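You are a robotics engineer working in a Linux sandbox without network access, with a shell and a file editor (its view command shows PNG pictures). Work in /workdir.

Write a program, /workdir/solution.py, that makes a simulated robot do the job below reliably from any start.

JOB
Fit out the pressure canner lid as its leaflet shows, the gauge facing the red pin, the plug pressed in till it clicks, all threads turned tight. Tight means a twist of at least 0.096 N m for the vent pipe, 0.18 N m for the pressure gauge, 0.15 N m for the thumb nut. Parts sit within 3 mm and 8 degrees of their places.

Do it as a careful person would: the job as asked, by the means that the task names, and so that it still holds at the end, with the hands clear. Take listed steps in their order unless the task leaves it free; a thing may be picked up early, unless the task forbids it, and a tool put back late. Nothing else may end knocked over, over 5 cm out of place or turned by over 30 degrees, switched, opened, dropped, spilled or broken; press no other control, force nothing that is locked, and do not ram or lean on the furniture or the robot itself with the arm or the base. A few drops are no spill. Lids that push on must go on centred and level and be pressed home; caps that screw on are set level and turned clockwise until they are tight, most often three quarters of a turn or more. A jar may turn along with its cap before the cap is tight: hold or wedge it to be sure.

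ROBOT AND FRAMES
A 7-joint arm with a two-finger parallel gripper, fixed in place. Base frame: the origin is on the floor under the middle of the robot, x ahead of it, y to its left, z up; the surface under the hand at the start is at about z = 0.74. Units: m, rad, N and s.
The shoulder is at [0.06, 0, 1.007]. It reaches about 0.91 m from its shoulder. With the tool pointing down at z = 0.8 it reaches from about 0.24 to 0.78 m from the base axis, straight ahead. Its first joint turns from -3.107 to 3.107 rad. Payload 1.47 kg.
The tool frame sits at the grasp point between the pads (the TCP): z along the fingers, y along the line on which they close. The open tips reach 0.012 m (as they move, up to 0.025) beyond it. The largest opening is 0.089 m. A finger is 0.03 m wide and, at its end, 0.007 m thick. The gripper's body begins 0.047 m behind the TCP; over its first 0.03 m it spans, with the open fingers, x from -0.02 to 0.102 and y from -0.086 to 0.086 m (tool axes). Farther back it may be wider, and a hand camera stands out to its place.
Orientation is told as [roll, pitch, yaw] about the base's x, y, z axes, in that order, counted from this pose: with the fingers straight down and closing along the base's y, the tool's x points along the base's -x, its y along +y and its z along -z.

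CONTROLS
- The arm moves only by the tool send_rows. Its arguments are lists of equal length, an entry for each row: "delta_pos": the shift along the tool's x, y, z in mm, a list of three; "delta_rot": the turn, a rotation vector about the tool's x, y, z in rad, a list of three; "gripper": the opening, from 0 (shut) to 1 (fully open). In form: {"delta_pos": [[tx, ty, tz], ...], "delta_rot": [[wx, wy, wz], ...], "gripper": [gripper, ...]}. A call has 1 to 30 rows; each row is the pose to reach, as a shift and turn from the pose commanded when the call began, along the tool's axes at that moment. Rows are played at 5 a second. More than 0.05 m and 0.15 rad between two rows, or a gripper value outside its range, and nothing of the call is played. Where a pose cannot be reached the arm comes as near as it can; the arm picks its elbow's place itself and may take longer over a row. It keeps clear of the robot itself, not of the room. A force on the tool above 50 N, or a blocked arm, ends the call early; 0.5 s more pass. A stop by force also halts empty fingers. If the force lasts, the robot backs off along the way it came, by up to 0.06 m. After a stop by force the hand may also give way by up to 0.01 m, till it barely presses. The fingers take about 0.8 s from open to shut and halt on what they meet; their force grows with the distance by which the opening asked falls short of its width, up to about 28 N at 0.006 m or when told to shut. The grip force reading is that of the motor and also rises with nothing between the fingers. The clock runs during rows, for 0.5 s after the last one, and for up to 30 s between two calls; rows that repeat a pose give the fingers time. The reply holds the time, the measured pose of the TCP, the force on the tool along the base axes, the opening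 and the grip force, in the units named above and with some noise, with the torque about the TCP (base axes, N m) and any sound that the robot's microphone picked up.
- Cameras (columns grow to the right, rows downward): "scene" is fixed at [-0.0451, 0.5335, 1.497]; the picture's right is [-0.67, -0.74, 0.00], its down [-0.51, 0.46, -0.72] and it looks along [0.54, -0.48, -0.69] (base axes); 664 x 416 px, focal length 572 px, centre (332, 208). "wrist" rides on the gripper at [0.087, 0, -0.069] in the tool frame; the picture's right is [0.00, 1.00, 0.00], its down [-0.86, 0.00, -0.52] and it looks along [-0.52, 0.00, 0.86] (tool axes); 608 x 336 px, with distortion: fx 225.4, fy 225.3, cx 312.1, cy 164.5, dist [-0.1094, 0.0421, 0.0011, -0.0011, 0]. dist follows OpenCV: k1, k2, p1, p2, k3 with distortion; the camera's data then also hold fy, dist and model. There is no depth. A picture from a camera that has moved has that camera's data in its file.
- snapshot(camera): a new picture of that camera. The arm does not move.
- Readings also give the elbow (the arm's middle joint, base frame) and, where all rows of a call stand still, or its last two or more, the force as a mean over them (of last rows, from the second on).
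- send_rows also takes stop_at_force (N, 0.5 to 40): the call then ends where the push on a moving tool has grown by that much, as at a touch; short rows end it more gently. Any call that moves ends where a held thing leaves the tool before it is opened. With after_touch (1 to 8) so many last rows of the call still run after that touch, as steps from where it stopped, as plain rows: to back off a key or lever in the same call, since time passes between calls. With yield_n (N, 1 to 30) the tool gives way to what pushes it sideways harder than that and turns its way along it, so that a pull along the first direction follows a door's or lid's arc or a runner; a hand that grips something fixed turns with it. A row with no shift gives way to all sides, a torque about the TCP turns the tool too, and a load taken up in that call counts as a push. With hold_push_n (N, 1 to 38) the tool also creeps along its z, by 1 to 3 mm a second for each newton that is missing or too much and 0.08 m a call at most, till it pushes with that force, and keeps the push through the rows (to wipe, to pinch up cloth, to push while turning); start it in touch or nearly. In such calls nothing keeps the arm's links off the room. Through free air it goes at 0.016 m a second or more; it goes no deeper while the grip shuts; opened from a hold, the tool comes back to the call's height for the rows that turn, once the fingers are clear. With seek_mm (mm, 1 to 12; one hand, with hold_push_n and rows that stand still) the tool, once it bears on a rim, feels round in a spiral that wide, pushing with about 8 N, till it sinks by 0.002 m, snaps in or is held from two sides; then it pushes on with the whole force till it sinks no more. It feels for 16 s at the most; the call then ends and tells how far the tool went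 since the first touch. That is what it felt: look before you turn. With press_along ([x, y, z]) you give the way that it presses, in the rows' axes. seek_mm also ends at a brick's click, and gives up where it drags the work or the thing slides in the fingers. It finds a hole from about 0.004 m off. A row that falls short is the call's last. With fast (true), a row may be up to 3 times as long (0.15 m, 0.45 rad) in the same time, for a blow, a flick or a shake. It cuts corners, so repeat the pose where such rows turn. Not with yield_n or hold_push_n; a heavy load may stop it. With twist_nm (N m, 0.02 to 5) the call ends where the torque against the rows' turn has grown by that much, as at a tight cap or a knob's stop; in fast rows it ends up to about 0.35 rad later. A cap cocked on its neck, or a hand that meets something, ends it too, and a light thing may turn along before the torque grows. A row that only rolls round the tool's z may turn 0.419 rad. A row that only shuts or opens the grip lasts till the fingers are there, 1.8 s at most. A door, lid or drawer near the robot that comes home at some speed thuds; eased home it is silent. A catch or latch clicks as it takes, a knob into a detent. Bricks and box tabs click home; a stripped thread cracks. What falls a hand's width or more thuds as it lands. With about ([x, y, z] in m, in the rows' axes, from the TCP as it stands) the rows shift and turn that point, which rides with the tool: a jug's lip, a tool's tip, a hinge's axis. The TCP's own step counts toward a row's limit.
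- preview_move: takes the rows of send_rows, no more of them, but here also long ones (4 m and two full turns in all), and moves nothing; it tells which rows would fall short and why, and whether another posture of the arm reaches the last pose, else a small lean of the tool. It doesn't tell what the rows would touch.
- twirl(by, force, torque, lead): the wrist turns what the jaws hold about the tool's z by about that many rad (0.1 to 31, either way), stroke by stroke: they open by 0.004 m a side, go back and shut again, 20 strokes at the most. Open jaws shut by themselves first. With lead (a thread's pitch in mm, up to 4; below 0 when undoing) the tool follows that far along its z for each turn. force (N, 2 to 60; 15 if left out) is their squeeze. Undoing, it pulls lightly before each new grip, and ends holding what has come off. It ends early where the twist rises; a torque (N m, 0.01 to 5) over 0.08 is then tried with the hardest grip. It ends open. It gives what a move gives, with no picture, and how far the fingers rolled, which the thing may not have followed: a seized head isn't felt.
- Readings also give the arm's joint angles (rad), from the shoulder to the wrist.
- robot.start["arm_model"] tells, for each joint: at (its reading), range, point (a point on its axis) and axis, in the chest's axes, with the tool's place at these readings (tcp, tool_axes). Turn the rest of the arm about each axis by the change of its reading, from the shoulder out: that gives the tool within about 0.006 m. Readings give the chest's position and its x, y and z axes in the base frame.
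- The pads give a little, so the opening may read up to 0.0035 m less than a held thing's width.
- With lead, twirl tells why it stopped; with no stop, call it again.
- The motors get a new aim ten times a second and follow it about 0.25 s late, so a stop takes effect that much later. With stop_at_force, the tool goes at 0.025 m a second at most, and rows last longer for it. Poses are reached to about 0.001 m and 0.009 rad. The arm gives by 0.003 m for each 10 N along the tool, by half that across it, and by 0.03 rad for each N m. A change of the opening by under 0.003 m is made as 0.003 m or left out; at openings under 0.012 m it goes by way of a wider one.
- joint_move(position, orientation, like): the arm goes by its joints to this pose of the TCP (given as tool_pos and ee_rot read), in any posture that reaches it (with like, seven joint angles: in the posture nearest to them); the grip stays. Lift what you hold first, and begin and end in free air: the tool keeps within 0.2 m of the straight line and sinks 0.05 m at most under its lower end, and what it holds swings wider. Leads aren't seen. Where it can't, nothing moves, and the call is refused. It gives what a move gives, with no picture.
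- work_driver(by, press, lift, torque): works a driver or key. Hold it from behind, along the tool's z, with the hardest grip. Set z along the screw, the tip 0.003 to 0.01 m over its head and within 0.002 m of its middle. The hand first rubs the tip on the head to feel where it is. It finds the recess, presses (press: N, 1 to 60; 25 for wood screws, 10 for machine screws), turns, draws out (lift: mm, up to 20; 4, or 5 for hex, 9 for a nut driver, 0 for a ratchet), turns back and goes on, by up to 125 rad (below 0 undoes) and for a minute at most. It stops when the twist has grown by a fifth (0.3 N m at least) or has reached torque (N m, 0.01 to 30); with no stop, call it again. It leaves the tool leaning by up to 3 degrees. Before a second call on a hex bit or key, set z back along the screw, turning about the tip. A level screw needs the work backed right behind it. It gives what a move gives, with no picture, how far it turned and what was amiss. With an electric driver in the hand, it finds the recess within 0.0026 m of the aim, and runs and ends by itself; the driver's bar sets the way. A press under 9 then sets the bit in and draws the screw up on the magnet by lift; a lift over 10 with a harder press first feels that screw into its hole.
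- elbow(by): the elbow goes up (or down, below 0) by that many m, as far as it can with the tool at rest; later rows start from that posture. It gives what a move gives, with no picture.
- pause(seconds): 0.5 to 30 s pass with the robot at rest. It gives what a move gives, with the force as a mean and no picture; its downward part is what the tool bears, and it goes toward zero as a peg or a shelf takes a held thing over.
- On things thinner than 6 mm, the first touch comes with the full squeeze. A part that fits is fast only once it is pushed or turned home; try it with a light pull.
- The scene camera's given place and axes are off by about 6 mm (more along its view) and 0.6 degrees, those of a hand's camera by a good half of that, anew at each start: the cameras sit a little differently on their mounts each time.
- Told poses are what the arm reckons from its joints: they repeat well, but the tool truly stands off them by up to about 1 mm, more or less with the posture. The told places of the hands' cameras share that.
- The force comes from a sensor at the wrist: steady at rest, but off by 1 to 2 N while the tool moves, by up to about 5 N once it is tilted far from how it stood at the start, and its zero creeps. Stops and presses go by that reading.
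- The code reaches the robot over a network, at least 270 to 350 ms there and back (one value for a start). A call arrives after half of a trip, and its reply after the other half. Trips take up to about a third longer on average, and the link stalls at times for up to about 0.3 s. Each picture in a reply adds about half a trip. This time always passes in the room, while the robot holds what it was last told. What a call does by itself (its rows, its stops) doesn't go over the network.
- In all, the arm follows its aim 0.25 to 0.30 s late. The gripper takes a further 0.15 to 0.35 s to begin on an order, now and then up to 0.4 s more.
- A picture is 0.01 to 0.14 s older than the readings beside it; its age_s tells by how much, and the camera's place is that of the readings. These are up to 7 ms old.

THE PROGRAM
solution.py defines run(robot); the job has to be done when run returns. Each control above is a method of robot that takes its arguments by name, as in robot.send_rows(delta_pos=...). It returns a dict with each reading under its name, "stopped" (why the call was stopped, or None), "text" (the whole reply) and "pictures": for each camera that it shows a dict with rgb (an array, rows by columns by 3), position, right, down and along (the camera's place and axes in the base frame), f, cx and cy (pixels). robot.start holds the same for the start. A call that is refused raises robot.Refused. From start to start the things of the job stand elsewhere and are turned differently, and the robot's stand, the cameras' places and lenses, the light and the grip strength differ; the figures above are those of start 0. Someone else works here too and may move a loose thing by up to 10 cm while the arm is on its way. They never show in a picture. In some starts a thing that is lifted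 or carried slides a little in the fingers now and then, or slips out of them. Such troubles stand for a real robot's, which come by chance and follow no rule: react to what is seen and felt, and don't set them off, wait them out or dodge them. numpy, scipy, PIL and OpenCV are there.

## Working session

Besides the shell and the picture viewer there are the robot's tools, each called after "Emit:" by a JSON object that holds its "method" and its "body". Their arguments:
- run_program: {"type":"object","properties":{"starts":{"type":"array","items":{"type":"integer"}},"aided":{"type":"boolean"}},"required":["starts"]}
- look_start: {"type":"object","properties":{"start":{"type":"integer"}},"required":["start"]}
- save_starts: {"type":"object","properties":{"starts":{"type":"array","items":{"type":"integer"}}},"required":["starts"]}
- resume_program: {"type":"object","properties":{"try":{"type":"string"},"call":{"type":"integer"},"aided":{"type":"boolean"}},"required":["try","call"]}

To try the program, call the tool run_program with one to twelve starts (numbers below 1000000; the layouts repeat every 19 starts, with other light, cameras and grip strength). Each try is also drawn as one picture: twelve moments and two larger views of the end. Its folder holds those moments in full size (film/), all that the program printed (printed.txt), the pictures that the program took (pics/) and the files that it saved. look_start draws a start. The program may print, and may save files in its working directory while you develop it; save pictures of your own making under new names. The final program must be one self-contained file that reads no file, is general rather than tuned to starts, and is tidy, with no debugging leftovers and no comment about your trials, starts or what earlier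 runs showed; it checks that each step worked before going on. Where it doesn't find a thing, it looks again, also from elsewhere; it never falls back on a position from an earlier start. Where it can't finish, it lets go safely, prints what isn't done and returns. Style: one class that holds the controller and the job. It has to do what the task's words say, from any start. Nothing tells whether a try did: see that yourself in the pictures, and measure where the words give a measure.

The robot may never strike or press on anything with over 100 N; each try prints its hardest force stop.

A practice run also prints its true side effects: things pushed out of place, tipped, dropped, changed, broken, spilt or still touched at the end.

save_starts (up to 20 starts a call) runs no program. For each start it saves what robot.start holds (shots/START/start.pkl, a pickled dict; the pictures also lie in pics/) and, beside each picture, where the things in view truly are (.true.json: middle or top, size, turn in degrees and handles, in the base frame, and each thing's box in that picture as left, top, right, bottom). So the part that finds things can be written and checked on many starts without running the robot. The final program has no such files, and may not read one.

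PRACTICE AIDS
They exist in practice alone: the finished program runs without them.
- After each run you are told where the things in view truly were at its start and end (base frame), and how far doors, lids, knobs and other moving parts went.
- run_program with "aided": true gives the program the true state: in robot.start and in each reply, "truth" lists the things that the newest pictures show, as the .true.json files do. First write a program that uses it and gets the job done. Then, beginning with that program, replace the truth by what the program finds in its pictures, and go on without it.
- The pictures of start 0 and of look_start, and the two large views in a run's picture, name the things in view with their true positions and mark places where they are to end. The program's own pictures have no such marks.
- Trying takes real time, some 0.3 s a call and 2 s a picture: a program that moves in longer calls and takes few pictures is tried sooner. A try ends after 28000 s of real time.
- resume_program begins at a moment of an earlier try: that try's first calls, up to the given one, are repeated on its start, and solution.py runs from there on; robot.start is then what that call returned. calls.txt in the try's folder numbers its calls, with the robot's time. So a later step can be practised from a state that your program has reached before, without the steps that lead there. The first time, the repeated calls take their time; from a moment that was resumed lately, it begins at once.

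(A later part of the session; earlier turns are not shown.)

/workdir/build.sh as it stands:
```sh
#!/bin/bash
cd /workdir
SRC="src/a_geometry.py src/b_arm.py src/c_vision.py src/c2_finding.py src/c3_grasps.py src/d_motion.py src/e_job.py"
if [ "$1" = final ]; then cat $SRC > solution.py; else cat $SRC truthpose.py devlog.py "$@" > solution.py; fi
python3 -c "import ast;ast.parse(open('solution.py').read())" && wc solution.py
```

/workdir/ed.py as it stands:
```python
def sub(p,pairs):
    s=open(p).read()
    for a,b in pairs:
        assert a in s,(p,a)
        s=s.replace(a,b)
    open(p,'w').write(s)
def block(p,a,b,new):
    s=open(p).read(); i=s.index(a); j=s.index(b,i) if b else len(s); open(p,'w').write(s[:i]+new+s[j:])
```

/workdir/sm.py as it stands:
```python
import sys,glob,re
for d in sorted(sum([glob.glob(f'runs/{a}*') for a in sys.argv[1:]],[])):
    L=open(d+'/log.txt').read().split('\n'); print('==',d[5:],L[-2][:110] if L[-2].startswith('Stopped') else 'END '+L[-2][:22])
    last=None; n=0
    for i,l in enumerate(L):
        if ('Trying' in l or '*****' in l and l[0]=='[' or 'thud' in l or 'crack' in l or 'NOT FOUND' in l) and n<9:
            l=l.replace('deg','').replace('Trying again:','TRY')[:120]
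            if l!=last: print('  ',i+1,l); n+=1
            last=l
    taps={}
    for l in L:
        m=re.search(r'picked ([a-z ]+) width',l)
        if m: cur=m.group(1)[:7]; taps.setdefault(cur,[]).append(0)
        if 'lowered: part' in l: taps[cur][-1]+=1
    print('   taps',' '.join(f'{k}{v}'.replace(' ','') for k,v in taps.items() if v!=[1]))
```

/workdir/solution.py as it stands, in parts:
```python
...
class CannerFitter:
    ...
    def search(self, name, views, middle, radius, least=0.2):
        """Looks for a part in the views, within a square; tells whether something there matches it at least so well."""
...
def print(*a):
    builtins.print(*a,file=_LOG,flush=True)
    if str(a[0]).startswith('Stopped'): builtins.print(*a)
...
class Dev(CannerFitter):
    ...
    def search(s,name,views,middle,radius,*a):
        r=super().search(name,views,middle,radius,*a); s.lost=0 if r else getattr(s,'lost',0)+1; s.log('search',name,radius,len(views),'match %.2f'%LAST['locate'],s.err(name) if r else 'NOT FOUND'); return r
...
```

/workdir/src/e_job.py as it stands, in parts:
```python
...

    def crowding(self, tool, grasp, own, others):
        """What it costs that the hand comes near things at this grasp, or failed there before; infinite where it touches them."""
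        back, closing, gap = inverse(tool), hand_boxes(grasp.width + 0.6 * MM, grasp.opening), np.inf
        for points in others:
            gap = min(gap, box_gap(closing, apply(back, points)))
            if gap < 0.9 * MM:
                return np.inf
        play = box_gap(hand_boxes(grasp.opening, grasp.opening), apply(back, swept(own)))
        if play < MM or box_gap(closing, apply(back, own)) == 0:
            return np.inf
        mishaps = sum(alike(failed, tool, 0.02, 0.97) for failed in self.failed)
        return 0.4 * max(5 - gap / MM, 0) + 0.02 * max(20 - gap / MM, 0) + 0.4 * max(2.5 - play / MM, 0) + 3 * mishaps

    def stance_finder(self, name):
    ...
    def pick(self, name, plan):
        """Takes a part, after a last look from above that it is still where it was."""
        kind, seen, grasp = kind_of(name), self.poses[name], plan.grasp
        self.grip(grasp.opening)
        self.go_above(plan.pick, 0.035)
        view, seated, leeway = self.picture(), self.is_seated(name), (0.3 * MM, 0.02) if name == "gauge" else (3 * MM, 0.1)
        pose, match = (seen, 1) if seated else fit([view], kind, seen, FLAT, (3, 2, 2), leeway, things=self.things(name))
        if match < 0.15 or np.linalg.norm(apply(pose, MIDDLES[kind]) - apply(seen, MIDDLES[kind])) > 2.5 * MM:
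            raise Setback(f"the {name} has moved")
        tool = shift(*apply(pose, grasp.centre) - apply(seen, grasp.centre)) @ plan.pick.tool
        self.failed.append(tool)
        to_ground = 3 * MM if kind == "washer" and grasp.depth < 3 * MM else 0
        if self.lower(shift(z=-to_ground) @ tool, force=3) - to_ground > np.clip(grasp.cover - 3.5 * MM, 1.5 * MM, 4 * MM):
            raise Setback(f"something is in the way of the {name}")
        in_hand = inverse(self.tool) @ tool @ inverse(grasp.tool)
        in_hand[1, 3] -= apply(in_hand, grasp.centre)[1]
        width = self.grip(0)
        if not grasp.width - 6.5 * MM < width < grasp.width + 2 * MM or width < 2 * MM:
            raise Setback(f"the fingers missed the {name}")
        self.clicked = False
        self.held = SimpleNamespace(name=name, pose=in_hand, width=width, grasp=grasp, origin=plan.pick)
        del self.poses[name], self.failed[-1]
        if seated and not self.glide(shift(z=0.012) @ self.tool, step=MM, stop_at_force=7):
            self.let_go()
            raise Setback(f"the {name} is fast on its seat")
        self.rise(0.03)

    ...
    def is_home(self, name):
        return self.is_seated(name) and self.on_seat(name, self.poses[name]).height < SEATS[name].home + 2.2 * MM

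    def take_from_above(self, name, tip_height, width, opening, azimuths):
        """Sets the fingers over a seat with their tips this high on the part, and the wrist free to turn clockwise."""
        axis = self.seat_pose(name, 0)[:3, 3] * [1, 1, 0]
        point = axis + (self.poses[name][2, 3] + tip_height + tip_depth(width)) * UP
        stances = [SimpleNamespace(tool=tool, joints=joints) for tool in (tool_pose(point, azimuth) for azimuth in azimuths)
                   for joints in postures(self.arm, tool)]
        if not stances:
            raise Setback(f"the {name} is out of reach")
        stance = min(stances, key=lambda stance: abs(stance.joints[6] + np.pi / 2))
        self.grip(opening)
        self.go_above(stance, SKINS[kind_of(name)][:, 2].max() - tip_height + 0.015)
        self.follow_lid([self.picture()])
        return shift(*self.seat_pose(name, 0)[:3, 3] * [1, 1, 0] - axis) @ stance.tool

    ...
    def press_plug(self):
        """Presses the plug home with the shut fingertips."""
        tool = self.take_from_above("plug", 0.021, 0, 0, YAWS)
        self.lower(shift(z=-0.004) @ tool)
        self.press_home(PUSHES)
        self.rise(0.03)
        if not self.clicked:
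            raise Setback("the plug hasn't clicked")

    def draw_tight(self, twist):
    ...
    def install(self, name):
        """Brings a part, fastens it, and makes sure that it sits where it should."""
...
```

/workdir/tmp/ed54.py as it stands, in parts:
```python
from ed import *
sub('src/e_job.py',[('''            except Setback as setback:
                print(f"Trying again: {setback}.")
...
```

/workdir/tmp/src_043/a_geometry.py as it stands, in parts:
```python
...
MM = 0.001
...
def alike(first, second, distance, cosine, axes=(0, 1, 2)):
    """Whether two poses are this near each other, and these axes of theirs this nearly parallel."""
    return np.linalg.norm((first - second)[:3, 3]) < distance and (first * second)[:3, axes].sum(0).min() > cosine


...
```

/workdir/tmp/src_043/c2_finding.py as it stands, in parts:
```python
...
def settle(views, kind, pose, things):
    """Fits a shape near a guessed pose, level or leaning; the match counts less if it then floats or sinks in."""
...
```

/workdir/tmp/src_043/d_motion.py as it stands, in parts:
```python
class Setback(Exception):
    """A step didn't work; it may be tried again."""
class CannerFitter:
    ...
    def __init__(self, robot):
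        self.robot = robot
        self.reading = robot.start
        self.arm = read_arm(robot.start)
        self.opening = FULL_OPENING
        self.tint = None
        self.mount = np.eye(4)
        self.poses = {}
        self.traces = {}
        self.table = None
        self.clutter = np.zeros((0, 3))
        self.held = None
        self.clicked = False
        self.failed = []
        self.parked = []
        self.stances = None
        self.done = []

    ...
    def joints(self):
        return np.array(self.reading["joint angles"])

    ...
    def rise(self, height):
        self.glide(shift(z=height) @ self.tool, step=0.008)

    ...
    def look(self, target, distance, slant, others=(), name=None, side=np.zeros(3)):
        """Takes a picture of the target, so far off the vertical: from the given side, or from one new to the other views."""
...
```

View /workdir/tmp/sheet.png

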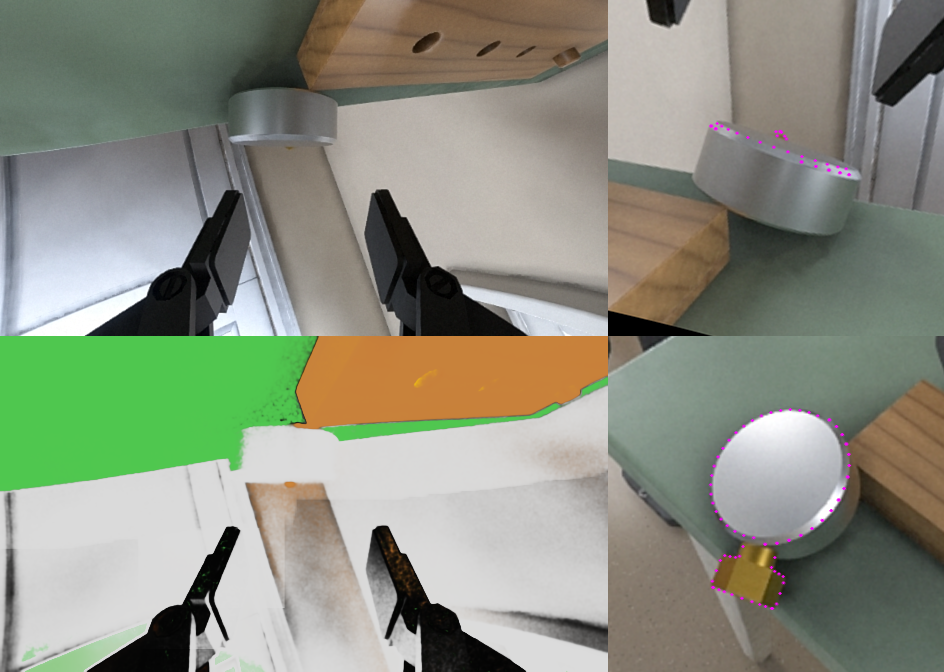

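```bash
cd /workdir && grep -h "   lid " runs/03[0-4]*/log.txt runs/04*/log.txt | awk '{print $7,$5}' | sort -n | head -24 | tr '\n' ';'; echo; grep -h "inspect" runs/03[0-4]*/log.txt runs/04*/log.txt | grep -o "inspect [a-z ]*.*best [0-9.]*" | awk '{print $NF,$2}' | sort -n | head -16 | tr '\n' ';'; echo; grep -h "   print" runs/03[0-4]*/log.txt runs/04*/log.txt | awk '{print ($2<0?-$2:$2)}' | sort -n | head -12 | tr '\n' ' '; echo;  grep -h "search.* 0.06 " runs/03[0-4]*/log.txt runs/04[13]*/log.txt | grep -v NOT | grep -o "search.*match [0-9.]*" | awk '{print $NF,$2}' | sort -n | head -16 | tr '\n' ';'; echo; grep -h "Trying" runs/03[0-4]*/log.txt runs/04[013]*/log.txt | sed 's/the \(handle\|nut\|plug\|pin\|vent pipe\|regulator\|first ring\|second ring\|washer\|gauge\)/X/' | sort | uniq -c | sort -rn
```

```text
0.28 1;0.34 1;0.36 1;0.37 1;0.37 1;0.37 1;0.37 2;0.38 1;0.38 2;0.39 1;0.40 1;0.41 1;0.41 1;0.41 1;0.42 1;0.42 2;0.42 2;0.43 1;0.43 1;0.43 1;0.43 1;0.43 1;0.43 2;0.44 1;
0.23 vent;0.24 vent;0.24 vent;0.25 vent;0.26 handle;0.26 handle;0.26 vent;0.26 vent;0.27 regulator;0.27 vent;0.27 vent;0.28 handle;0.28 handle;0.28 handle;0.28 handle;0.28 vent;
0.0100 0.0135 0.0192 0.0204 0.0247 0.0251 0.0259 0.0265 0.0271 0.0275 0.0281 0.0283 
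0.20 handle;0.20 washer;0.23 vent;0.24 gauge;0.24 gauge;0.24 gauge;0.24 handle;0.24 washer;0.25 gauge;0.25 handle;0.25 handle;0.26 first;0.26 gauge;0.26 gauge;0.26 gauge;0.26 gauge;
     33 Trying again: the way is blocked.
     19 Trying again: X slipped out of the fingers.
     13 Trying again: there is no way to take X.
     10 Trying again: X has moved.
      8 Trying again: X doesn't come to lie well.
      4 Trying again: the fingers missed X.
      1 Trying again: X isn't to be found.
      1 Trying again: X doesn't go into its place.
```

```bash
cd /workdir && cat > tmp/ed55.py <<'E'
from ed import *
sub('src/e_job.py',[('''        """Takes a part, after a last look from above that it is still where it was."""
''','''        """Takes a part, after a last look that it is still where it was; a second search that found it there overrules that look."""
'''),('''            raise Setback(f"the {name} has moved")
''','''            if not alike(self.doubted, seen, 3 * MM, 0.98, [2]):
                self.doubted = seen
                raise Setback(f"the {name} seems to have moved")
            pose = seen
'''),('''        mishaps = sum(alike(failed, tool, 0.02, 0.97) for failed in self.failed)
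        return 0.4 * max(5 - gap / MM, 0) + 0.02 * max(20 - gap / MM, 0) + 0.4 * max(2.5 - play / MM, 0) + 3 * mishaps
''','''        return 0.4 * max(5 - gap / MM, 0) + 0.02 * max(20 - gap / MM, 0) + 0.4 * max(2.5 - play / MM, 0) + 3 * self.mishaps(tool)
'''),('''    def crowding(self''','''    def mishaps(self, tool):
        return sum(alike(failed, tool, 0.02, 0.97) for failed in self.failed)

    def crowding(self'''),
('''key=lambda stance: abs(stance.joints[6] + np.pi / 2))''','''key=lambda stance: abs(stance.joints[6] + np.pi / 2) + 3 * self.mishaps(stance.tool))'''),
('''        if not self.clicked:
            raise Setback("the plug hasn't clicked")
''','''        if not self.clicked and not self.is_home("plug"):
            raise Setback("the plug hasn't clicked")
''')])
sub('src/e_job.py',[('''"""Takes a part, after a last look that it is still where it was; a second search that found it there overrules that look."""''',
'''"""Takes a part, after a last look that it is still where it was. A second search that found it there counts for more."""''')])
sub('src/d_motion.py',[('''        self.failed = []
''','''        self.doubted = np.eye(4)
        self.failed = []
''')])
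E
PYTHONPATH=. python3 tmp/ed55.py && awk 'length>130' src/*.py; cat > tmp/x1.py <<'E'
def go(F):
    F.install('gauge'); F.rise(0.05)
E
python3 mkres.py 043_start153 75 tmp/x1.py
```

```text
  1789  43121 751880 solution.py
resume at call 406
```

Emit:
{"method": "resume_program", "body": {"try": "043_start153", "call": 406, "aided": false}}

```text
start 153: the program ran to its end; ended at 1461 s after 155 calls; force stops 0; side effects: none; picture: runs/044_start153/film.png
truly, at the start (base frame, m): lid handle middle [0.236, 0.555, 0.756], turned -117.0 degrees; lock pin middle [0.738, 0.315, 0.751], turned 21.0 degrees; regulator weight middle [0.407, 0.242, 0.76], turned 135.0 degrees; weight ring middle [0.41, 0.61, 0.744], turned 174.0 degrees; weight ring middle [0.254, 0.396, 0.744], turned -136.0 degrees; gauge washer middle [0.349, 0.575, 0.756], turned -50.0 degrees; thumb nut middle [0.288, 0.338, 0.746], turned 116.0 degrees; safety plug middle [0.518, 0.187, 0.749], turned -98.0 degrees; vent pipe middle [0.62, 0.331, 0.755], turned -19.0 degrees; pressure gauge middle [0.586, 0.165, 0.757], turned -115.0 degrees; pressure canner lid middle [0.477, 0.421, 0.776], turned -45.0 degrees; washer rest middle [0.349, 0.575, 0.747], turned -50.0 degrees; long rail middle [0.17, 0.58, 0.762], turned -45.0 degrees; fittings board middle [0.628, 0.289, 0.753], turned -47.0 degrees; canner lid leaflet middle [0.618, 0.609, 0.883], turned -46.0 degrees; long rail middle [0.138, 0.612, 0.762], turned -45.0 degrees
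truly, at the end (base frame, m): lid handle middle [0.479, 0.417, 0.79], turned 137.0 degrees; lock pin middle [0.429, 0.367, 0.786], turned 97.0 degrees; regulator weight middle [0.499, 0.344, 0.82], turned 129.0 degrees; weight ring middle [0.5, 0.344, 0.811], turned 136.0 degrees; weight ring middle [0.499, 0.343, 0.82], turned -167.0 degrees; thumb nut middle [0.479, 0.417, 0.812], turned -43.0 degrees; safety plug middle [0.405, 0.436, 0.787], turned -54.0 degrees; vent pipe middle [0.499, 0.344, 0.801], turned 109.0 degrees; pressure gauge middle [0.525, 0.464, 0.823], turned -44.0 degrees; canner lid leaflet middle [0.618, 0.609, 0.883], turned -46.0 degrees; pressure canner lid middle [0.479, 0.417, 0.776], turned -44.0 degrees; fittings board middle [0.629, 0.289, 0.753], turned -47.0 degrees; washer rest middle [0.349, 0.575, 0.747], turned -50.0 degrees; short rail middle [0.266, 0.677, 0.762], turned -45.0 degrees; short rail middle [0.331, 0.741, 0.762], turned -45.0 degrees; long rail middle [0.17, 0.58, 0.762], turned -45.0 degrees
```

```bash
cd /workdir && grep -v "plan " runs/044_start153/log.txt | cut -c1-130 | head -30; ./build.sh && rm -rf tmp/src_045 && cp -r src tmp/src_045; du -sh runs; df -h /workdir | tail -1
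```

```text
[9 t=1075 p3] search gauge 0.06 3 match 0.47 at -105.1 -253.6 17.7 tilt 78
Trying again: the gauge seems to have moved.
[25 t=1110 p7] search gauge 0.06 3 match 0.47 at -105.2 -253.6 17.7 tilt 78
[33 t=1133 p8] picked gauge width 52.0 match 0.07
   [35] REFUSED joint_move it found no way there; nothing moved
[40 t=1148 p8]    lowered: part at -164.9 -210.3 -0.1 F -1.1 0.3 1.0 
[53 t=1169 p11] search gauge 0.06 3 match 0.28 at -164.5 -211.7 34.5 tilt 1
   print 0.0432
[67 t=1200 p14] picked gauge width 20.0 match 0.40
[71 t=1207 p15] hold gauge shift 0.0 0.1 0.0 at 65.1 0.0 102.5 tilt 0
[77 t=1221 p15]    lowered: part at 65.2 0.3 53.8 F -1.1 0.4 0.5 aim 4: 0.23
[78 t=1222 p15]    lowered: part at 65.2 0.2 53.8 F -1.0 0.3 0.7 
[80 t=1227 p15]    engages True 1 F -3.2 -0.2 -3.7
   [127] t=1412 send_rows z 112.1 w 20.0 F -0.2 1.4 0.4 M [-0.12, -0.46, -0.14] | stopped in row 26: the torque grew by the amount
[131 t=1417 p16] draw_tight True 4 steps 2.9 deg M 0.22
[133 t=1421 p16] wound (25.132741228718345, 0.27) True yaw 179.4
   print 0.0377
[153 t=1457 p21]    lowered short by 4.2
[154 t=1458 p21] probe gauge 0.2
[154 t=1458 p21] DONE gauge at 66.0 -0.0 83.7 tilt 0 yaw 179.4 
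 1775 11462 98162 solution.py
5.4G	runs
/dev/vda        252G  6.8G   75G   9% /
```

Emit:
{"method": "run_program", "body": {"starts": [155,156,157,158,159,160], "aided": false}}

```text
start 155: the program ran to its end; ended at 1620 s after 641 calls; force stops 0; side effects: none; picture: runs/045_start155/film.png
truly, at the start (base frame, m): lid handle middle [0.252, 0.54, 0.756], turned -29.0 degrees; lock pin middle [0.237, 0.316, 0.751], turned 105.0 degrees; regulator weight middle [0.21, 0.608, 0.76], turned -157.0 degrees; weight ring middle [0.343, 0.718, 0.744], turned -152.0 degrees; weight ring middle [0.333, 0.624, 0.744], turned -115.0 degrees; gauge washer middle [0.179, 0.464, 0.756], turned -43.0 degrees; thumb nut middle [0.271, 0.596, 0.746], turned 124.0 degrees; safety plug middle [0.275, 0.291, 0.749], turned 90.0 degrees; vent pipe middle [0.544, 0.183, 0.75], turned 128.0 degrees; pressure gauge middle [0.51, 0.245, 0.768], turned 26.0 degrees; pressure canner lid middle [0.407, 0.421, 0.776], turned -45.0 degrees; fittings board middle [0.517, 0.274, 0.753], turned -47.0 degrees; canner lid leaflet middle [0.587, 0.568, 0.883], turned -46.0 degrees; washer rest middle [0.179, 0.464, 0.747], turned -43.0 degrees; long rail middle [0.099, 0.58, 0.762], turned -45.0 degrees
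truly, at the end (base frame, m): lid handle middle [0.401, 0.417, 0.79], turned -45.0 degrees; lock pin middle [0.352, 0.367, 0.786], turned 105.0 degrees; regulator weight middle [0.421, 0.344, 0.82], turned -157.0 degrees; weight ring middle [0.42, 0.344, 0.811], turned 177.0 degrees; weight ring middle [0.421, 0.344, 0.82], turned -161.0 degrees; thumb nut middle [0.401, 0.417, 0.812], turned -96.0 degrees; safety plug middle [0.328, 0.436, 0.787], turned 60.0 degrees; pressure gauge middle [0.448, 0.464, 0.823], turned -43.0 degrees; canner lid leaflet middle [0.587, 0.568, 0.883], turned -46.0 degrees; pressure canner lid middle [0.401, 0.417, 0.776], turned -45.0 degrees; fittings board middle [0.517, 0.274, 0.753], turned -47.0 degrees; washer rest middle [0.179, 0.464, 0.747], turned -43.0 degrees; short rail middle [0.195, 0.677, 0.762], turned -43.0 degrees; short rail middle [0.275, 0.779, 0.762], turned -64.0 degrees; long rail middle [0.099, 0.58, 0.762], turned -45.0 degrees; long rail middle [0.196, 0.74, 0.762], turned -45.0 degrees

start 156: the program ran to its end; ended at 1518 s after 584 calls; force stops 0; side effects: none; picture: runs/045_start156/film.png
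truly, at the start (base frame, m): lid handle middle [0.502, 0.192, 0.756], turned -131.0 degrees; lock pin middle [0.668, -0.232, 0.751], turned 26.0 degrees; regulator weight middle [0.345, 0.283, 0.76], turned -4.0 degrees; weight ring middle [0.293, 0.188, 0.744], turned -150.0 degrees; weight ring middle [0.594, 0.229, 0.744], turned 165.0 degrees; gauge washer middle [0.38, 0.213, 0.756], turned -123.0 degrees; thumb nut middle [0.533, 0.301, 0.746], turned -158.0 degrees; safety plug middle [0.487, -0.25, 0.749], turned 158.0 degrees; vent pipe middle [0.542, -0.241, 0.75], turned 66.0 degrees; pressure gauge middle [0.514, -0.185, 0.768], turned -165.0 degrees; pressure canner lid middle [0.485, 0.01, 0.776], turned -90.0 degrees; canner lid leaflet middle [0.724, 0.01, 0.883], turned -90.0 degrees; washer rest middle [0.38, 0.213, 0.747], turned -123.0 degrees; short rail middle [0.517, 0.34, 0.762], turned -90.0 degrees; long rail middle [0.38, 0.34, 0.762], turned -90.0 degrees; short rail middle [0.608, 0.34, 0.762], turned -90.0 degrees
truly, at the end (base frame, m): lid handle middle [0.487, 0.011, 0.79], turned -90.0 degrees; lock pin middle [0.417, 0.011, 0.786], turned 100.0 degrees; regulator weight middle [0.449, -0.055, 0.82], turned -35.0 degrees; weight ring middle [0.449, -0.055, 0.82], turned 133.0 degrees; weight ring middle [0.45, -0.055, 0.811], turned 92.0 degrees; gauge washer middle [0.553, 0.012, 0.787], turned -152.0 degrees; thumb nut middle [0.487, 0.011, 0.812], turned 16.0 degrees; safety plug middle [0.449, 0.077, 0.787], turned -156.0 degrees; vent pipe middle [0.449, -0.055, 0.801], turned -116.0 degrees; pressure gauge middle [0.553, 0.011, 0.823], turned -90.0 degrees; canner lid leaflet middle [0.724, 0.01, 0.883], turned -90.0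 degrees; pressure canner lid middle [0.487, 0.011, 0.776], turned -90.0 degrees; fittings board middle [0.505, -0.19, 0.753], turned -90.0 degrees; washer rest middle [0.38, 0.213, 0.747], turned -123.0 degrees; short rail middle [0.517, 0.34, 0.762], turned -90.0 degrees; short rail middle [0.608, 0.34, 0.762], turned -90.0 degrees

start 157: the program ran to its end; ended at 1524 s after 585 calls; force stops 0; side effects: none; picture: runs/045_start157/film.png
truly, at the start (base frame, m): lid handle middle [0.323, 0.565, 0.756], turned 43.0 degrees; lock pin middle [0.673, 0.345, 0.751], turned 18.0 degrees; regulator weight middle [0.191, 0.52, 0.76], turned 152.0 degrees; weight ring middle [0.102, 0.485, 0.744], turned -26.0 degrees; weight ring middle [0.285, 0.632, 0.744], turned 34.0 degrees; gauge washer middle [0.154, 0.425, 0.756], turned -65.0 degrees; thumb nut middle [0.149, 0.559, 0.746], turned 75.0 degrees; safety plug middle [0.478, 0.298, 0.749], turned 125.0 degrees; vent pipe middle [0.629, 0.269, 0.75], turned 74.0 degrees; pressure gauge middle [0.583, 0.315, 0.792], turned -45.0 degrees; long rail middle [0.064, 0.544, 0.762], turned -45.0 degrees; long rail middle [0.032, 0.576, 0.762], turned -45.0 degrees; washer rest middle [0.154, 0.425, 0.747], turned -65.0 degrees; short rail middle [0.16, 0.641, 0.762], turned -45.0 degrees; long rail middle [0.16, 0.705, 0.762], turned -45.0 degrees; towel holder middle [-0.025, 0.753, 0.749], turned -45.0 degrees
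truly, at the end (base frame, m): lid handle middle [0.368, 0.384, 0.79], turned -48.0 degrees; lock pin middle [0.318, 0.335, 0.786], turned 93.0 degrees; regulator weight middle [0.386, 0.311, 0.82], turned 151.0 degrees; weight ring middle [0.386, 0.31, 0.82], turned -71.0 degrees; weight ring middle [0.387, 0.311, 0.811], turned 48.0 degrees; gauge washer middle [0.415, 0.431, 0.787], turned -113.0 degrees; thumb nut middle [0.368, 0.384, 0.812], turned -173.0 degrees; safety plug middle [0.295, 0.405, 0.787], turned 25.0 degrees; vent pipe middle [0.387, 0.311, 0.801], turned -125.0 degrees; pressure gauge middle [0.415, 0.431, 0.823], turned -45.0 degrees; canner lid leaflet middle [0.54, 0.554, 0.883], turned -45.0 degrees; pressure canner lid middle [0.368, 0.384, 0.776], turned -46.0 degrees; fittings board middle [0.527, 0.258, 0.753], turned -45.0 degrees; washer rest middle [0.154, 0.425, 0.747], turned -65.0 degrees; short rail middle [0.16, 0.641, 0.762], turned -45.0 degrees; short rail middle [0.225, 0.706, 0.762], turned -45.0 degrees

start 158: the program ran to its end; ended at 1794 s after 693 calls; force stops 0; side effects: none; picture: runs/045_start158/film.png
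truly, at the start (base frame, m): lid handle middle [0.597, 0.345, 0.756], turned -10.0 degrees; lock pin middle [0.313, -0.039, 0.751], turned -79.0 degrees; regulator weight middle [0.472, 0.261, 0.76], turned 3.0 degrees; weight ring middle [0.534, 0.253, 0.744], turned -172.0 degrees; weight ring middle [0.486, 0.333, 0.744], turned -85.0 degrees; gauge washer middle [0.373, 0.273, 0.756], turned -62.0 degrees; thumb nut middle [0.336, 0.345, 0.746], turned 48.0 degrees; safety plug middle [0.604, -0.128, 0.749], turned -32.0 degrees; vent pipe middle [0.487, -0.081, 0.75], turned -103.0 degrees; pressure gauge middle [0.311, -0.115, 0.76], turned -133.0 degrees; pressure canner lid middle [0.485, 0.06, 0.776], turned -90.0 degrees; canner lid leaflet middle [0.724, 0.06, 0.883], turned -90.0 degrees; washer rest middle [0.373, 0.273, 0.747], turned -62.0 degrees; fittings board middle [0.449, -0.131, 0.753], turned -83.0 degrees; short rail middle [0.517, 0.39, 0.762], turned -90.0 degrees; long rail middle [0.38, 0.39, 0.762], turned -90.0 degrees
truly, at the end (base frame, m): lid handle middle [0.485, 0.062, 0.79], turned -89.0 degrees; lock pin middle [0.415, 0.062, 0.786], turned -49.0 degrees; regulator weight middle [0.448, -0.004, 0.82], turned -64.0 degrees; weight ring middle [0.448, -0.003, 0.811], turned 131.0 degrees; weight ring middle [0.448, -0.003, 0.82], turned -57.0 degrees; thumb nut middle [0.485, 0.062, 0.812], turned -140.0 degrees; safety plug middle [0.447, 0.128, 0.787], turned 30.0 degrees; vent pipe middle [0.448, -0.004, 0.801], turned 106.0 degrees; pressure gauge middle [0.551, 0.063, 0.823], turned -90.0 degrees; canner lid leaflet middle [0.724, 0.06, 0.883], turned -90.0 degrees; pressure canner lid middle [0.485, 0.062, 0.776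], turned -90.0 degrees; fittings board middle [0.449, -0.131, 0.753], turned -83.0 degrees; washer rest middle [0.373, 0.273, 0.747], turned -62.0 degrees; short rail middle [0.517, 0.39, 0.762], turned -90.0 degrees; short rail middle [0.608, 0.39, 0.762], turned -90.0 degrees; long rail middle [0.38, 0.39, 0.762], turned -90.0 degrees

start 159: the program ran to its end; ended at 1451 s after 549 calls; force stops 0; side effects: none; picture: runs/045_start159/film.png
truly, at the start (base frame, m): lid handle middle [0.272, 0.694, 0.756], turned 48.0 degrees; lock pin middle [0.462, 0.323, 0.751], turned 108.0 degrees; regulator weight middle [0.114, 0.573, 0.76], turned -6.0 degrees; weight ring middle [0.139, 0.468, 0.744], turned 80.0 degrees; weight ring middle [0.218, 0.61, 0.744], turned 83.0 degrees; gauge washer middle [0.185, 0.532, 0.756], turned -50.0 degrees; thumb nut middle [0.198, 0.686, 0.746], turned 177.0 degrees; safety plug middle [0.586, 0.316, 0.749], turned -56.0 degrees; vent pipe middle [0.396, 0.219, 0.75], turned -33.0 degrees; pressure gauge middle [0.627, 0.337, 0.75], turned 179.0 degrees; long rail middle [0.064, 0.615, 0.762], turned -45.0 degrees; washer rest middle [0.185, 0.532, 0.747], turned -50.0 degrees; long rail middle [0.032, 0.647, 0.762], turned -45.0 degrees; short rail middle [0.16, 0.712, 0.762], turned -45.0 degrees
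truly, at the end (base frame, m): lid handle middle [0.371, 0.455, 0.79], turned -45.0 degrees; lock pin middle [0.322, 0.405, 0.786], turned 118.0 degrees; regulator weight middle [0.391, 0.38, 0.82], turned -66.0 degrees; weight ring middle [0.391, 0.381, 0.82], turned 21.0 degrees; weight ring middle [0.392, 0.38, 0.811], turned 89.0 degrees; thumb nut middle [0.372, 0.454, 0.812], turned -13.0 degrees; safety plug middle [0.298, 0.474, 0.787], turned 4.0 degrees; pressure gauge middle [0.418, 0.501, 0.823], turned -45.0 degrees; canner lid leaflet middle [0.54, 0.625, 0.883], turned -45.0 degrees; pressure canner lid middle [0.372, 0.454, 0.776], turned -45.0 degrees; fittings board middle [0.527, 0.329, 0.753], turned -45.0 degrees; washer rest middle [0.185, 0.532, 0.747], turned -50.0 degrees; short rail middle [0.16, 0.712, 0.762], turned -45.0 degrees; short rail middle [0.225, 0.776, 0.762], turned -45.0 degrees; long rail middle [0.064, 0.615, 0.762], turned -45.0 degrees; long rail middle [0.16, 0.776, 0.762], turned -45.0 degrees

start 160: the program ran to its end; ended at 1414 s after 548 calls; force stops 0; side effects: none; picture: runs/045_start160/film.png
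truly, at the start (base frame, m): lid handle middle [0.319, 0.591, 0.756], turned -63.0 degrees; lock pin middle [0.624, 0.347, 0.751], turned -172.0 degrees; regulator weight middle [0.149, 0.438, 0.76], turned 87.0 degrees; weight ring middle [0.222, 0.531, 0.744], turned 138.0 degrees; weight ring middle [0.408, 0.596, 0.744], turned -171.0 degrees; gauge washer middle [0.228, 0.414, 0.756], turned -46.0 degrees; thumb nut middle [0.302, 0.53, 0.746], turned 166.0 degrees; safety plug middle [0.368, 0.199, 0.749], turned 0.0 degrees; vent pipe middle [0.553, 0.13, 0.75], turned 112.0 degrees; pressure gauge middle [0.539, 0.194, 0.768], turned -20.0 degrees; washer rest middle [0.228, 0.414, 0.747], turned -46.0 degrees; long rail middle [0.134, 0.544, 0.762], turned -45.0 degrees; long rail middle [0.102, 0.576, 0.762], turned -45.0 degrees; short rail middle [0.231, 0.641, 0.762], turned -45.0 degrees; pressure canner lid middle [0.442, 0.385, 0.776], turned -45.0 degrees; long rail middle [0.231, 0.705, 0.762], turned -45.0 degrees
truly, at the end (base frame, m): lid handle middle [0.442, 0.387, 0.79], turned -45.0 degrees; lock pin middle [0.392, 0.337, 0.786], turned 158.0 degrees; regulator weight middle [0.462, 0.314, 0.82], turned 25.0 degrees; weight ring middle [0.463, 0.313, 0.82], turned 137.0 degrees; weight ring middle [0.462, 0.315, 0.811], turned 99.0 degrees; thumb nut middle [0.442, 0.387, 0.812], turned -52.0 degrees; safety plug middle [0.369, 0.407, 0.787], turned 16.0 degrees; pressure gauge middle [0.489, 0.433, 0.823], turned -44.0 degrees; canner lid leaflet middle [0.611, 0.554, 0.883], turned -45.0 degrees; pressure canner lid middle [0.442, 0.387, 0.776], turned -45.0 degrees; fittings board middle [0.613, 0.237, 0.753], turned -48.0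 degrees; washer rest middle [0.228, 0.414, 0.747], turned -46.0 degrees; short rail middle [0.231, 0.641, 0.762], turned -45.0 degrees; short rail middle [0.295, 0.706, 0.762], turned -45.0 degrees; long rail middle [0.134, 0.544, 0.762], turned -45.0 degrees; long rail middle [0.231, 0.705, 0.762], turned -45.0 degrees
```

```bash
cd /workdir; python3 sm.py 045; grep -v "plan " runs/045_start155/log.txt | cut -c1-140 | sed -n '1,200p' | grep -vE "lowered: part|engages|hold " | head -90
```

```text
== 045_start155 END [640 t=1617 p111] DONE
   99 TRY the gauge slipped out of the fingers.
   100 [464 t=1184 p84] search gauge 0.16 3 match 0.09 NOT FOUND
   taps nut[2] ventpi[4] gauge[1,0,1,4]
== 045_start156 END [583 t=1516 p92] DONE 
   taps nut[2] pin[7] ventpi[2] washer[3] gauge[1,1,2]
== 045_start157 END [584 t=1522 p94] DONE 
   taps nut[2] plug[1,1,1] ventpi[2] gauge[2]
== 045_start158 END [692 t=1791 p117] DONE
   12 TRY the nut seems to have moved.
   83 TRY the regulator slipped out of the fingers.
   103 TRY the second ring slipped out of the fingers.
   taps handle[2] nut[2] ventpi[1,6] regulat[0,2] second[0,1] washer[3] gauge[1,1,2]
== 045_start159 END [548 t=1449 p92] DONE 
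   taps nut[2] ventpi[2] gauge[1,1,2]
== 045_start160 END [547 t=1412 p92] DONE 
   taps nut[2] pin[3] ventpi[1,2] gauge[1,2]
[36 t=53 p12] survey 77s mount 0.6 0.2 -1.7 clutter 9157
[45 t=81 p15] search handle 0.06 3 match 0.39 at -25.0 192.7 16.6 tilt 0
[53 t=101 p16] picked handle width 76.0 match 0.47
[73 t=138 p19] inspect handle 2 0.4 best 0.33 at -0.8 0.2 50.4 tilt 0
[73 t=138 p19] DONE handle at -0.8 0.2 50.4 tilt 0 yaw -0.0 
[82 t=152 p22] search nut 0.06 3 match 0.51 at 28.4 219.9 6.7 tilt 0
[90 t=172 p23] picked nut width 23.6 match 0.62
   [110] t=236 twirl z 99.4 w 36.0 F 0.1 -0.2 0.1 M [0.02, 0.01, -0.02] |  |  7.994
   [112] t=268 twirl z 98.2 w 36.0 F 0.1 -0.2 -0.1 M [0.03, 0.01, -0.01] |  |  7.994
   [114] t=308 twirl z 97.7 w 36.0 F 0.4 -0.1 0.0 M [0.01, 0.05, -0.01] |  |  7.994
   [116] t=340 twirl z 96.8 w 36.0 F 0.1 -0.1 -0.2 M [0.01, 0.02, -0.01] |  |  7.994
   [118] t=369 twirl z 96.2 w 36.8 F 0.3 -0.1 -0.2 M [0.01, 0.04, -0.01] | the twist at the wrist rose to the torque asked for |  2.74
   [120] t=385 twirl z 96.1 w 35.6 F 0.2 -0.2 -0.5 M [0.03, 0.02, -0.01] | the twist at the wrist rose to the torque asked for |  0.611
[128 t=397 p27]    lid 2 match 0.56 -0.6 -0.3 -0.5 0.25
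[128 t=397 p27] inspect nut 2 -0.6 best 0.55 at 0.1 -0.2 72.0 tilt 0
[128 t=397 p27] DONE nut at 0.1 -0.2 72.0 tilt 0 yaw -65.0 
[137 t=414 p30] search plug 0.06 3 match 0.66 at -184.1 1.6 9.7 tilt 0
[145 t=434 p31] picked plug width 19.2 match 0.81
   [154] t=451 send_rows z 73.4 w 20.0 F -2.4 -2.6 10.3 M [-0.05, 0.02, -0.02] |  |  
   [155] t=454 send_rows z 73.3 w 20.0 F -2.3 -4.2 16.7 M [-0.13, 0.05, -0.02] |  |  
   [156] t=457 send_rows z 73.1 w 20.0 F -4.2 -6.3 24.8 M [-0.18, 0.09, -0.02] |  |  
   [157] t=459 send_rows z 72.1 w 20.0 F -5.7 -9.3 30.8 M [-0.22, 0.18, 0.0] |  | snap 
   [158] t=462 send_rows z 72.3 w 20.0 F 1.4 1.9 2.7 M [0.07, -0.06, 0.01] |  |  
[167 t=476 p34]    lid 2 match 0.53 -1.4 -0.5 0.1 0.77
[167 t=476 p34] inspect plug 2 0.1 best 0.66 at -37.8 66.1 46.6 tilt 0
[167 t=476 p34] DONE plug at -37.8 66.1 46.6 tilt 0 yaw 59.1 
[176 t=490 p37] search pin 0.06 3 match 0.61 at -190.9 49.2 11.4 tilt 0
[184 t=509 p38] picked pin width 14.8 match 0.71
[200 t=534 p41] inspect pin 2 0.3 best 0.73 at -69.7 1.0 46.3 tilt 0
[200 t=534 p41] DONE pin at -69.7 1.0 46.3 tilt 0 yaw 14.5 
[209 t=550 p44] search vent pipe 0.06 3 match 0.36 at -72.7 -262.5 11.2 tilt 90
[217 t=570 p45] picked vent pipe width 6.8 match 0.58
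[249 t=630 p47]    lid 1 match 0.38 -0.3 1.9 0.0 -0.41
   [252] t=658 twirl z 76.2 w 29.2 F 0.1 0.1 -0.5 M [-0.02, 0.02, -0.02] |  |  7.994
   [254] t=697 twirl z 74.0 w 29.2 F 0.0 0.3 -0.4 M [-0.05, -0.01, -0.01] |  |  7.994
   [256] t=737 twirl z 73.7 w 29.2 F 0.4 0.1 -0.4 M [-0.03, 0.06, -0.01] |  |  7.994
   [258] t=753 twirl z 73.7 w 29.2 F 0.2 0.2 -0.2 M [-0.04, 0.03, -0.01] | the twist at the wrist rose to the torque asked for |  0.698
   [260] t=766 twirl z 74.0 w 29.2 F 0.2 -0.1 -0.3 M [0.02, 0.03, -0.01] | the twist at the wrist rose to the torque asked for |  0.017
[269 t=780 p49]    lid 2 match 0.39 -1.2 0.1 0.0 -0.38
[269 t=780 p49] inspect vent pipe 2 -0.1 best 0.32 at -37.9 -66.4 60.8 tilt 0
[269 t=780 p49] DONE vent pipe at -37.9 -66.4 60.8 tilt 0 yaw 116.4 
[278 t=794 p52] search regulator 0.06 3 match 0.38 at -3.6 271.2 20.6 tilt 0
[286 t=812 p53] picked regulator width 18.0 match 0.62
[306 t=849 p56] inspect regulator 2 0.6 best 0.56 at -37.7 -65.9 80.6 tilt 0
[306 t=849 p56] DONE regulator at -37.7 -65.9 80.6 tilt 0 yaw 88.1 
[316 t=868 p59] search first ring 0.06 3 match 0.56 at 167.7 255.4 4.8 tilt 0
[324 t=888 p60] picked first ring width 38.0 match 0.68
[338 t=919 p61] DONE first ring  yaw -15.0 
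[349 t=940 p64] search second ring 0.06 3 match 0.56 at 95.3 196.0 5.0 tilt 0
[357 t=958 p65] picked second ring width 37.2 match 0.70
[367 t=979 p66] DONE second ring  yaw -14.6 
[378 t=1001 p69] search washer 0.06 3 match 0.49 at -127.4 190.7 17.5 tilt 0
[386 t=1020 p70] picked washer width 24.0 match 0.78
[399 t=1044 p71] DONE washer  yaw -59.9 
[409 t=1060 p74] search gauge 0.06 3 match 0.42 at -45.9 -197.1 30.4 tilt 90
[418 t=1090 p75] picked gauge width 52.0 match 0.46
[436 t=1125 p78] search gauge 0.06 3 match 0.32 at -28.8 194.0 35.2 tilt 0
   print -0.0381
[450 t=1163 p81] picked gauge width 20.0 match 0.34
   [452] t=1165 joint_move z 118.9 w 0.0 F 0.3 0.0 0.0 M [0.0, 0.04, 0.0] | the held thing left the tool; the commanded pose is now the  |  
Trying again: the gauge slipped out of the fingers.
[464 t=1184 p84] search gauge 0.16 3 match 0.09 NOT FOUND
[494 t=1226 p94] search gauge 0.42 10 match 0.33 at 108.8 322.6 11.5 tilt 90
[504 t=1253 p97] search gauge 0.06 3 match 0.36 at 108.9 322.1 11.5 tilt 90
[512 t=1276 p98] picked gauge width 52.0 match 0.61
[529 t=1313 p101] search gauge 0.06 3 match 0.34 at -31.6 224.6 34.8 tilt 0
   print 0.0409
[543 t=1346 p104] picked gauge width 20.0 match 0.25
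[572 t=1401 p106]    lid 1 match 0.47 -1.2 0.9 0.0 0.34
   [613] t=1572 send_rows z 112.0 w 20.0 F -0.2 -0.5 0.0 M [0.27, -0.03, -0.18] | stopped in row 25: the torque grew by the amount asked; th
[617 t=1576 p106] draw_tight True 4 steps 2.7 deg M 0.43
[619 t=1580 p106] wound (25.132741228718345, 0.27) True yaw -177.4
[627 t=1592 p108]    lid 2 match 0.44 -1.0 0.1 0.0 0.18
   print 0.0352
[639 t=1616 p111]    lowered short by 4.4
[640 t=1617 p111] probe gauge 0.4
[640 t=1617 p111] DONE gauge at 66.0 -0.0 83.8 tilt 0 yaw -177.6 
```

View /workdir/runs/045_start155/film.png

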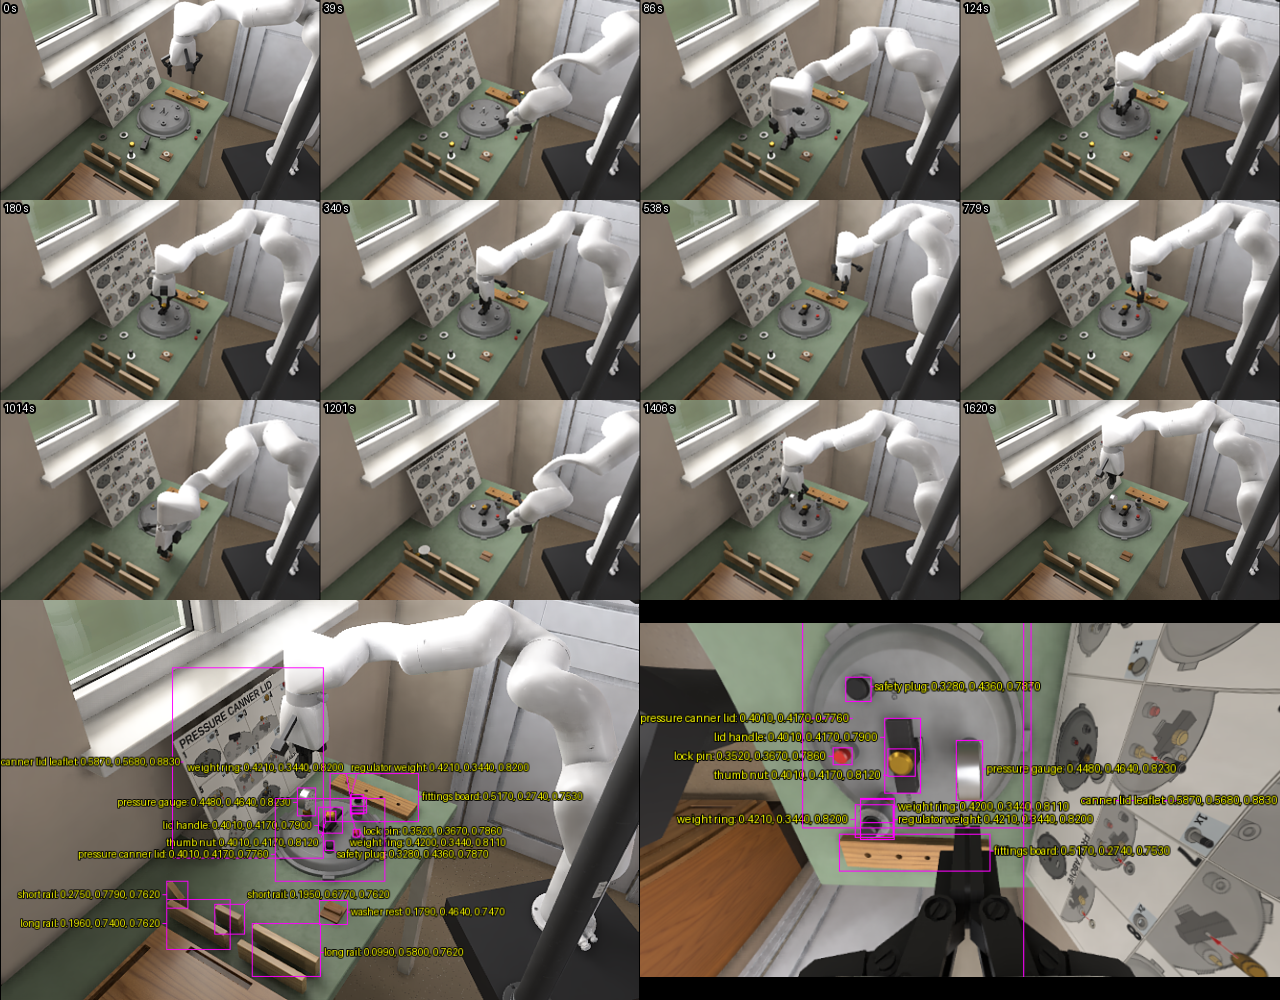

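```bash
cd /workdir; ./build.sh final && python3 - <<'E'
import ast,re,collections
s=open('solution.py').read(); t=ast.parse(s)
names=[n.name for n in ast.walk(t) if isinstance(n,(ast.FunctionDef,ast.ClassDef))]
for n in t.body:
    if isinstance(n,ast.Assign):
        for x in ast.walk(n.targets[0]):
            if isinstance(x,ast.Name): names.append(x.id)
    if isinstance(n,(ast.Import,ast.ImportFrom)): names+=[a.asname or a.name for a in n.names]
names+=re.findall(r'self\.(\w+) =',s)
c=collections.Counter(re.findall(r'\w+',s)); print('used once:',[n for n in set(names) if c[n]<2])
for f in ast.walk(t):
    if isinstance(f,ast.FunctionDef):
        st={x.id for x in ast.walk(f) if isinstance(x,ast.Name) and isinstance(x.ctx,ast.Store)}|{a.arg for a in f.args.args}
        ld={x.id for x in ast.walk(f) if isinstance(x,ast.Name) and isinstance(x.ctx,ast.Load)}
        u=st-ld-{'_','self'}
        if u: print(f.name,u)
print(max(map(len,s.split('\n'))), [l for l in s.split('\n') if re.search(r'print\(|open\(|truth|pickle|TODO|trial|start \d',l)])
E
grep -n "^ *#" solution.py
```

```text
 1656 10940 89531 solution.py
used once: ['__init__']
130 ['    trials = [pose] + [trial for trial, _ in sorted(options, key=lambda option: -option[1])[:3]]', '    return max((settle(views, kind, trial, things) for trial in trials), key=lambda option: option[1])', '                print(f"Trying again: {setback}.")', '            print(f"Stopped, as {setback}. Not done: {\', \'.join(name for name in SEATS if name not in self.done)}.")']
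22:# ---------------------------------------------------------------- poses
74:# ---------------------------------------------------------------- shapes, as convex solids (sizes in mm)
200:# ---------------------------------------------------------------- the arm and the hand
313:# ---------------------------------------------------------------- pictures
315:# For TABLE ... GREY: the usual log(red / green), log(blue / green) and log brightness against the table, and their spread.
487:# ---------------------------------------------------------------- finding things
723:# ---------------------------------------------------------------- ways to hold the parts, and where they go
727:# The width between the fingers, the stretch of the frame's z that they may touch, and the frame, whose y they close along.
741:# The tilts at which a part may be set down on the table to be taken anew, each with its cost.
815:# Relative to the lid, whose x points at the leaflet: the room that is searched, and the spots that are looked at for that.
823:# Parts too like the lid to be measured on it in a picture are felt instead, with the fingers this far open.
825:# The hand's tilts for pressing on a part, each with the shift that brings the lowest of the fingertips over it.
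827:# The forces with which the plug is pressed, the way round to a fine aim (aside, above in mm), and where a seat is tapped for.
861:    # ------------------------------------------------------------ moving
1005:    # ------------------------------------------------------------ looking
1148:    # ------------------------------------------------------------ picking and placing
1460:    # ------------------------------------------------------------ fastening
1595:    # ------------------------------------------------------------ the job
```

```bash
cd /workdir && cat > tmp/ed56.py <<'E'
from ed import *
sub('src/c2_finding.py',[('''    trials = [pose] + [trial for trial, _ in sorted(options, key=lambda option: -option[1])[:3]]
    return max((settle(views, kind, trial, things) for trial in trials), key=lambda option: option[1])
''','''    likeliest = [pose] + [guess for guess, _ in sorted(options, key=lambda option: -option[1])[:3]]
    return max((settle(views, kind, guess, things) for guess in likeliest), key=lambda option: option[1])
''')])
E
PYTHONPATH=. python3 tmp/ed56.py && ./build.sh final && rm -rf tmp/src_046 && cp -r src tmp/src_046 && cp solution.py tmp/final_046.py && md5sum solution.py && OMP_NUM_THREADS=1 python3 -c "import solution"
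```

```text
 1656 10940 89537 solution.py
95b227a68bacc00e5bf08560a3bb076d  solution.py
```

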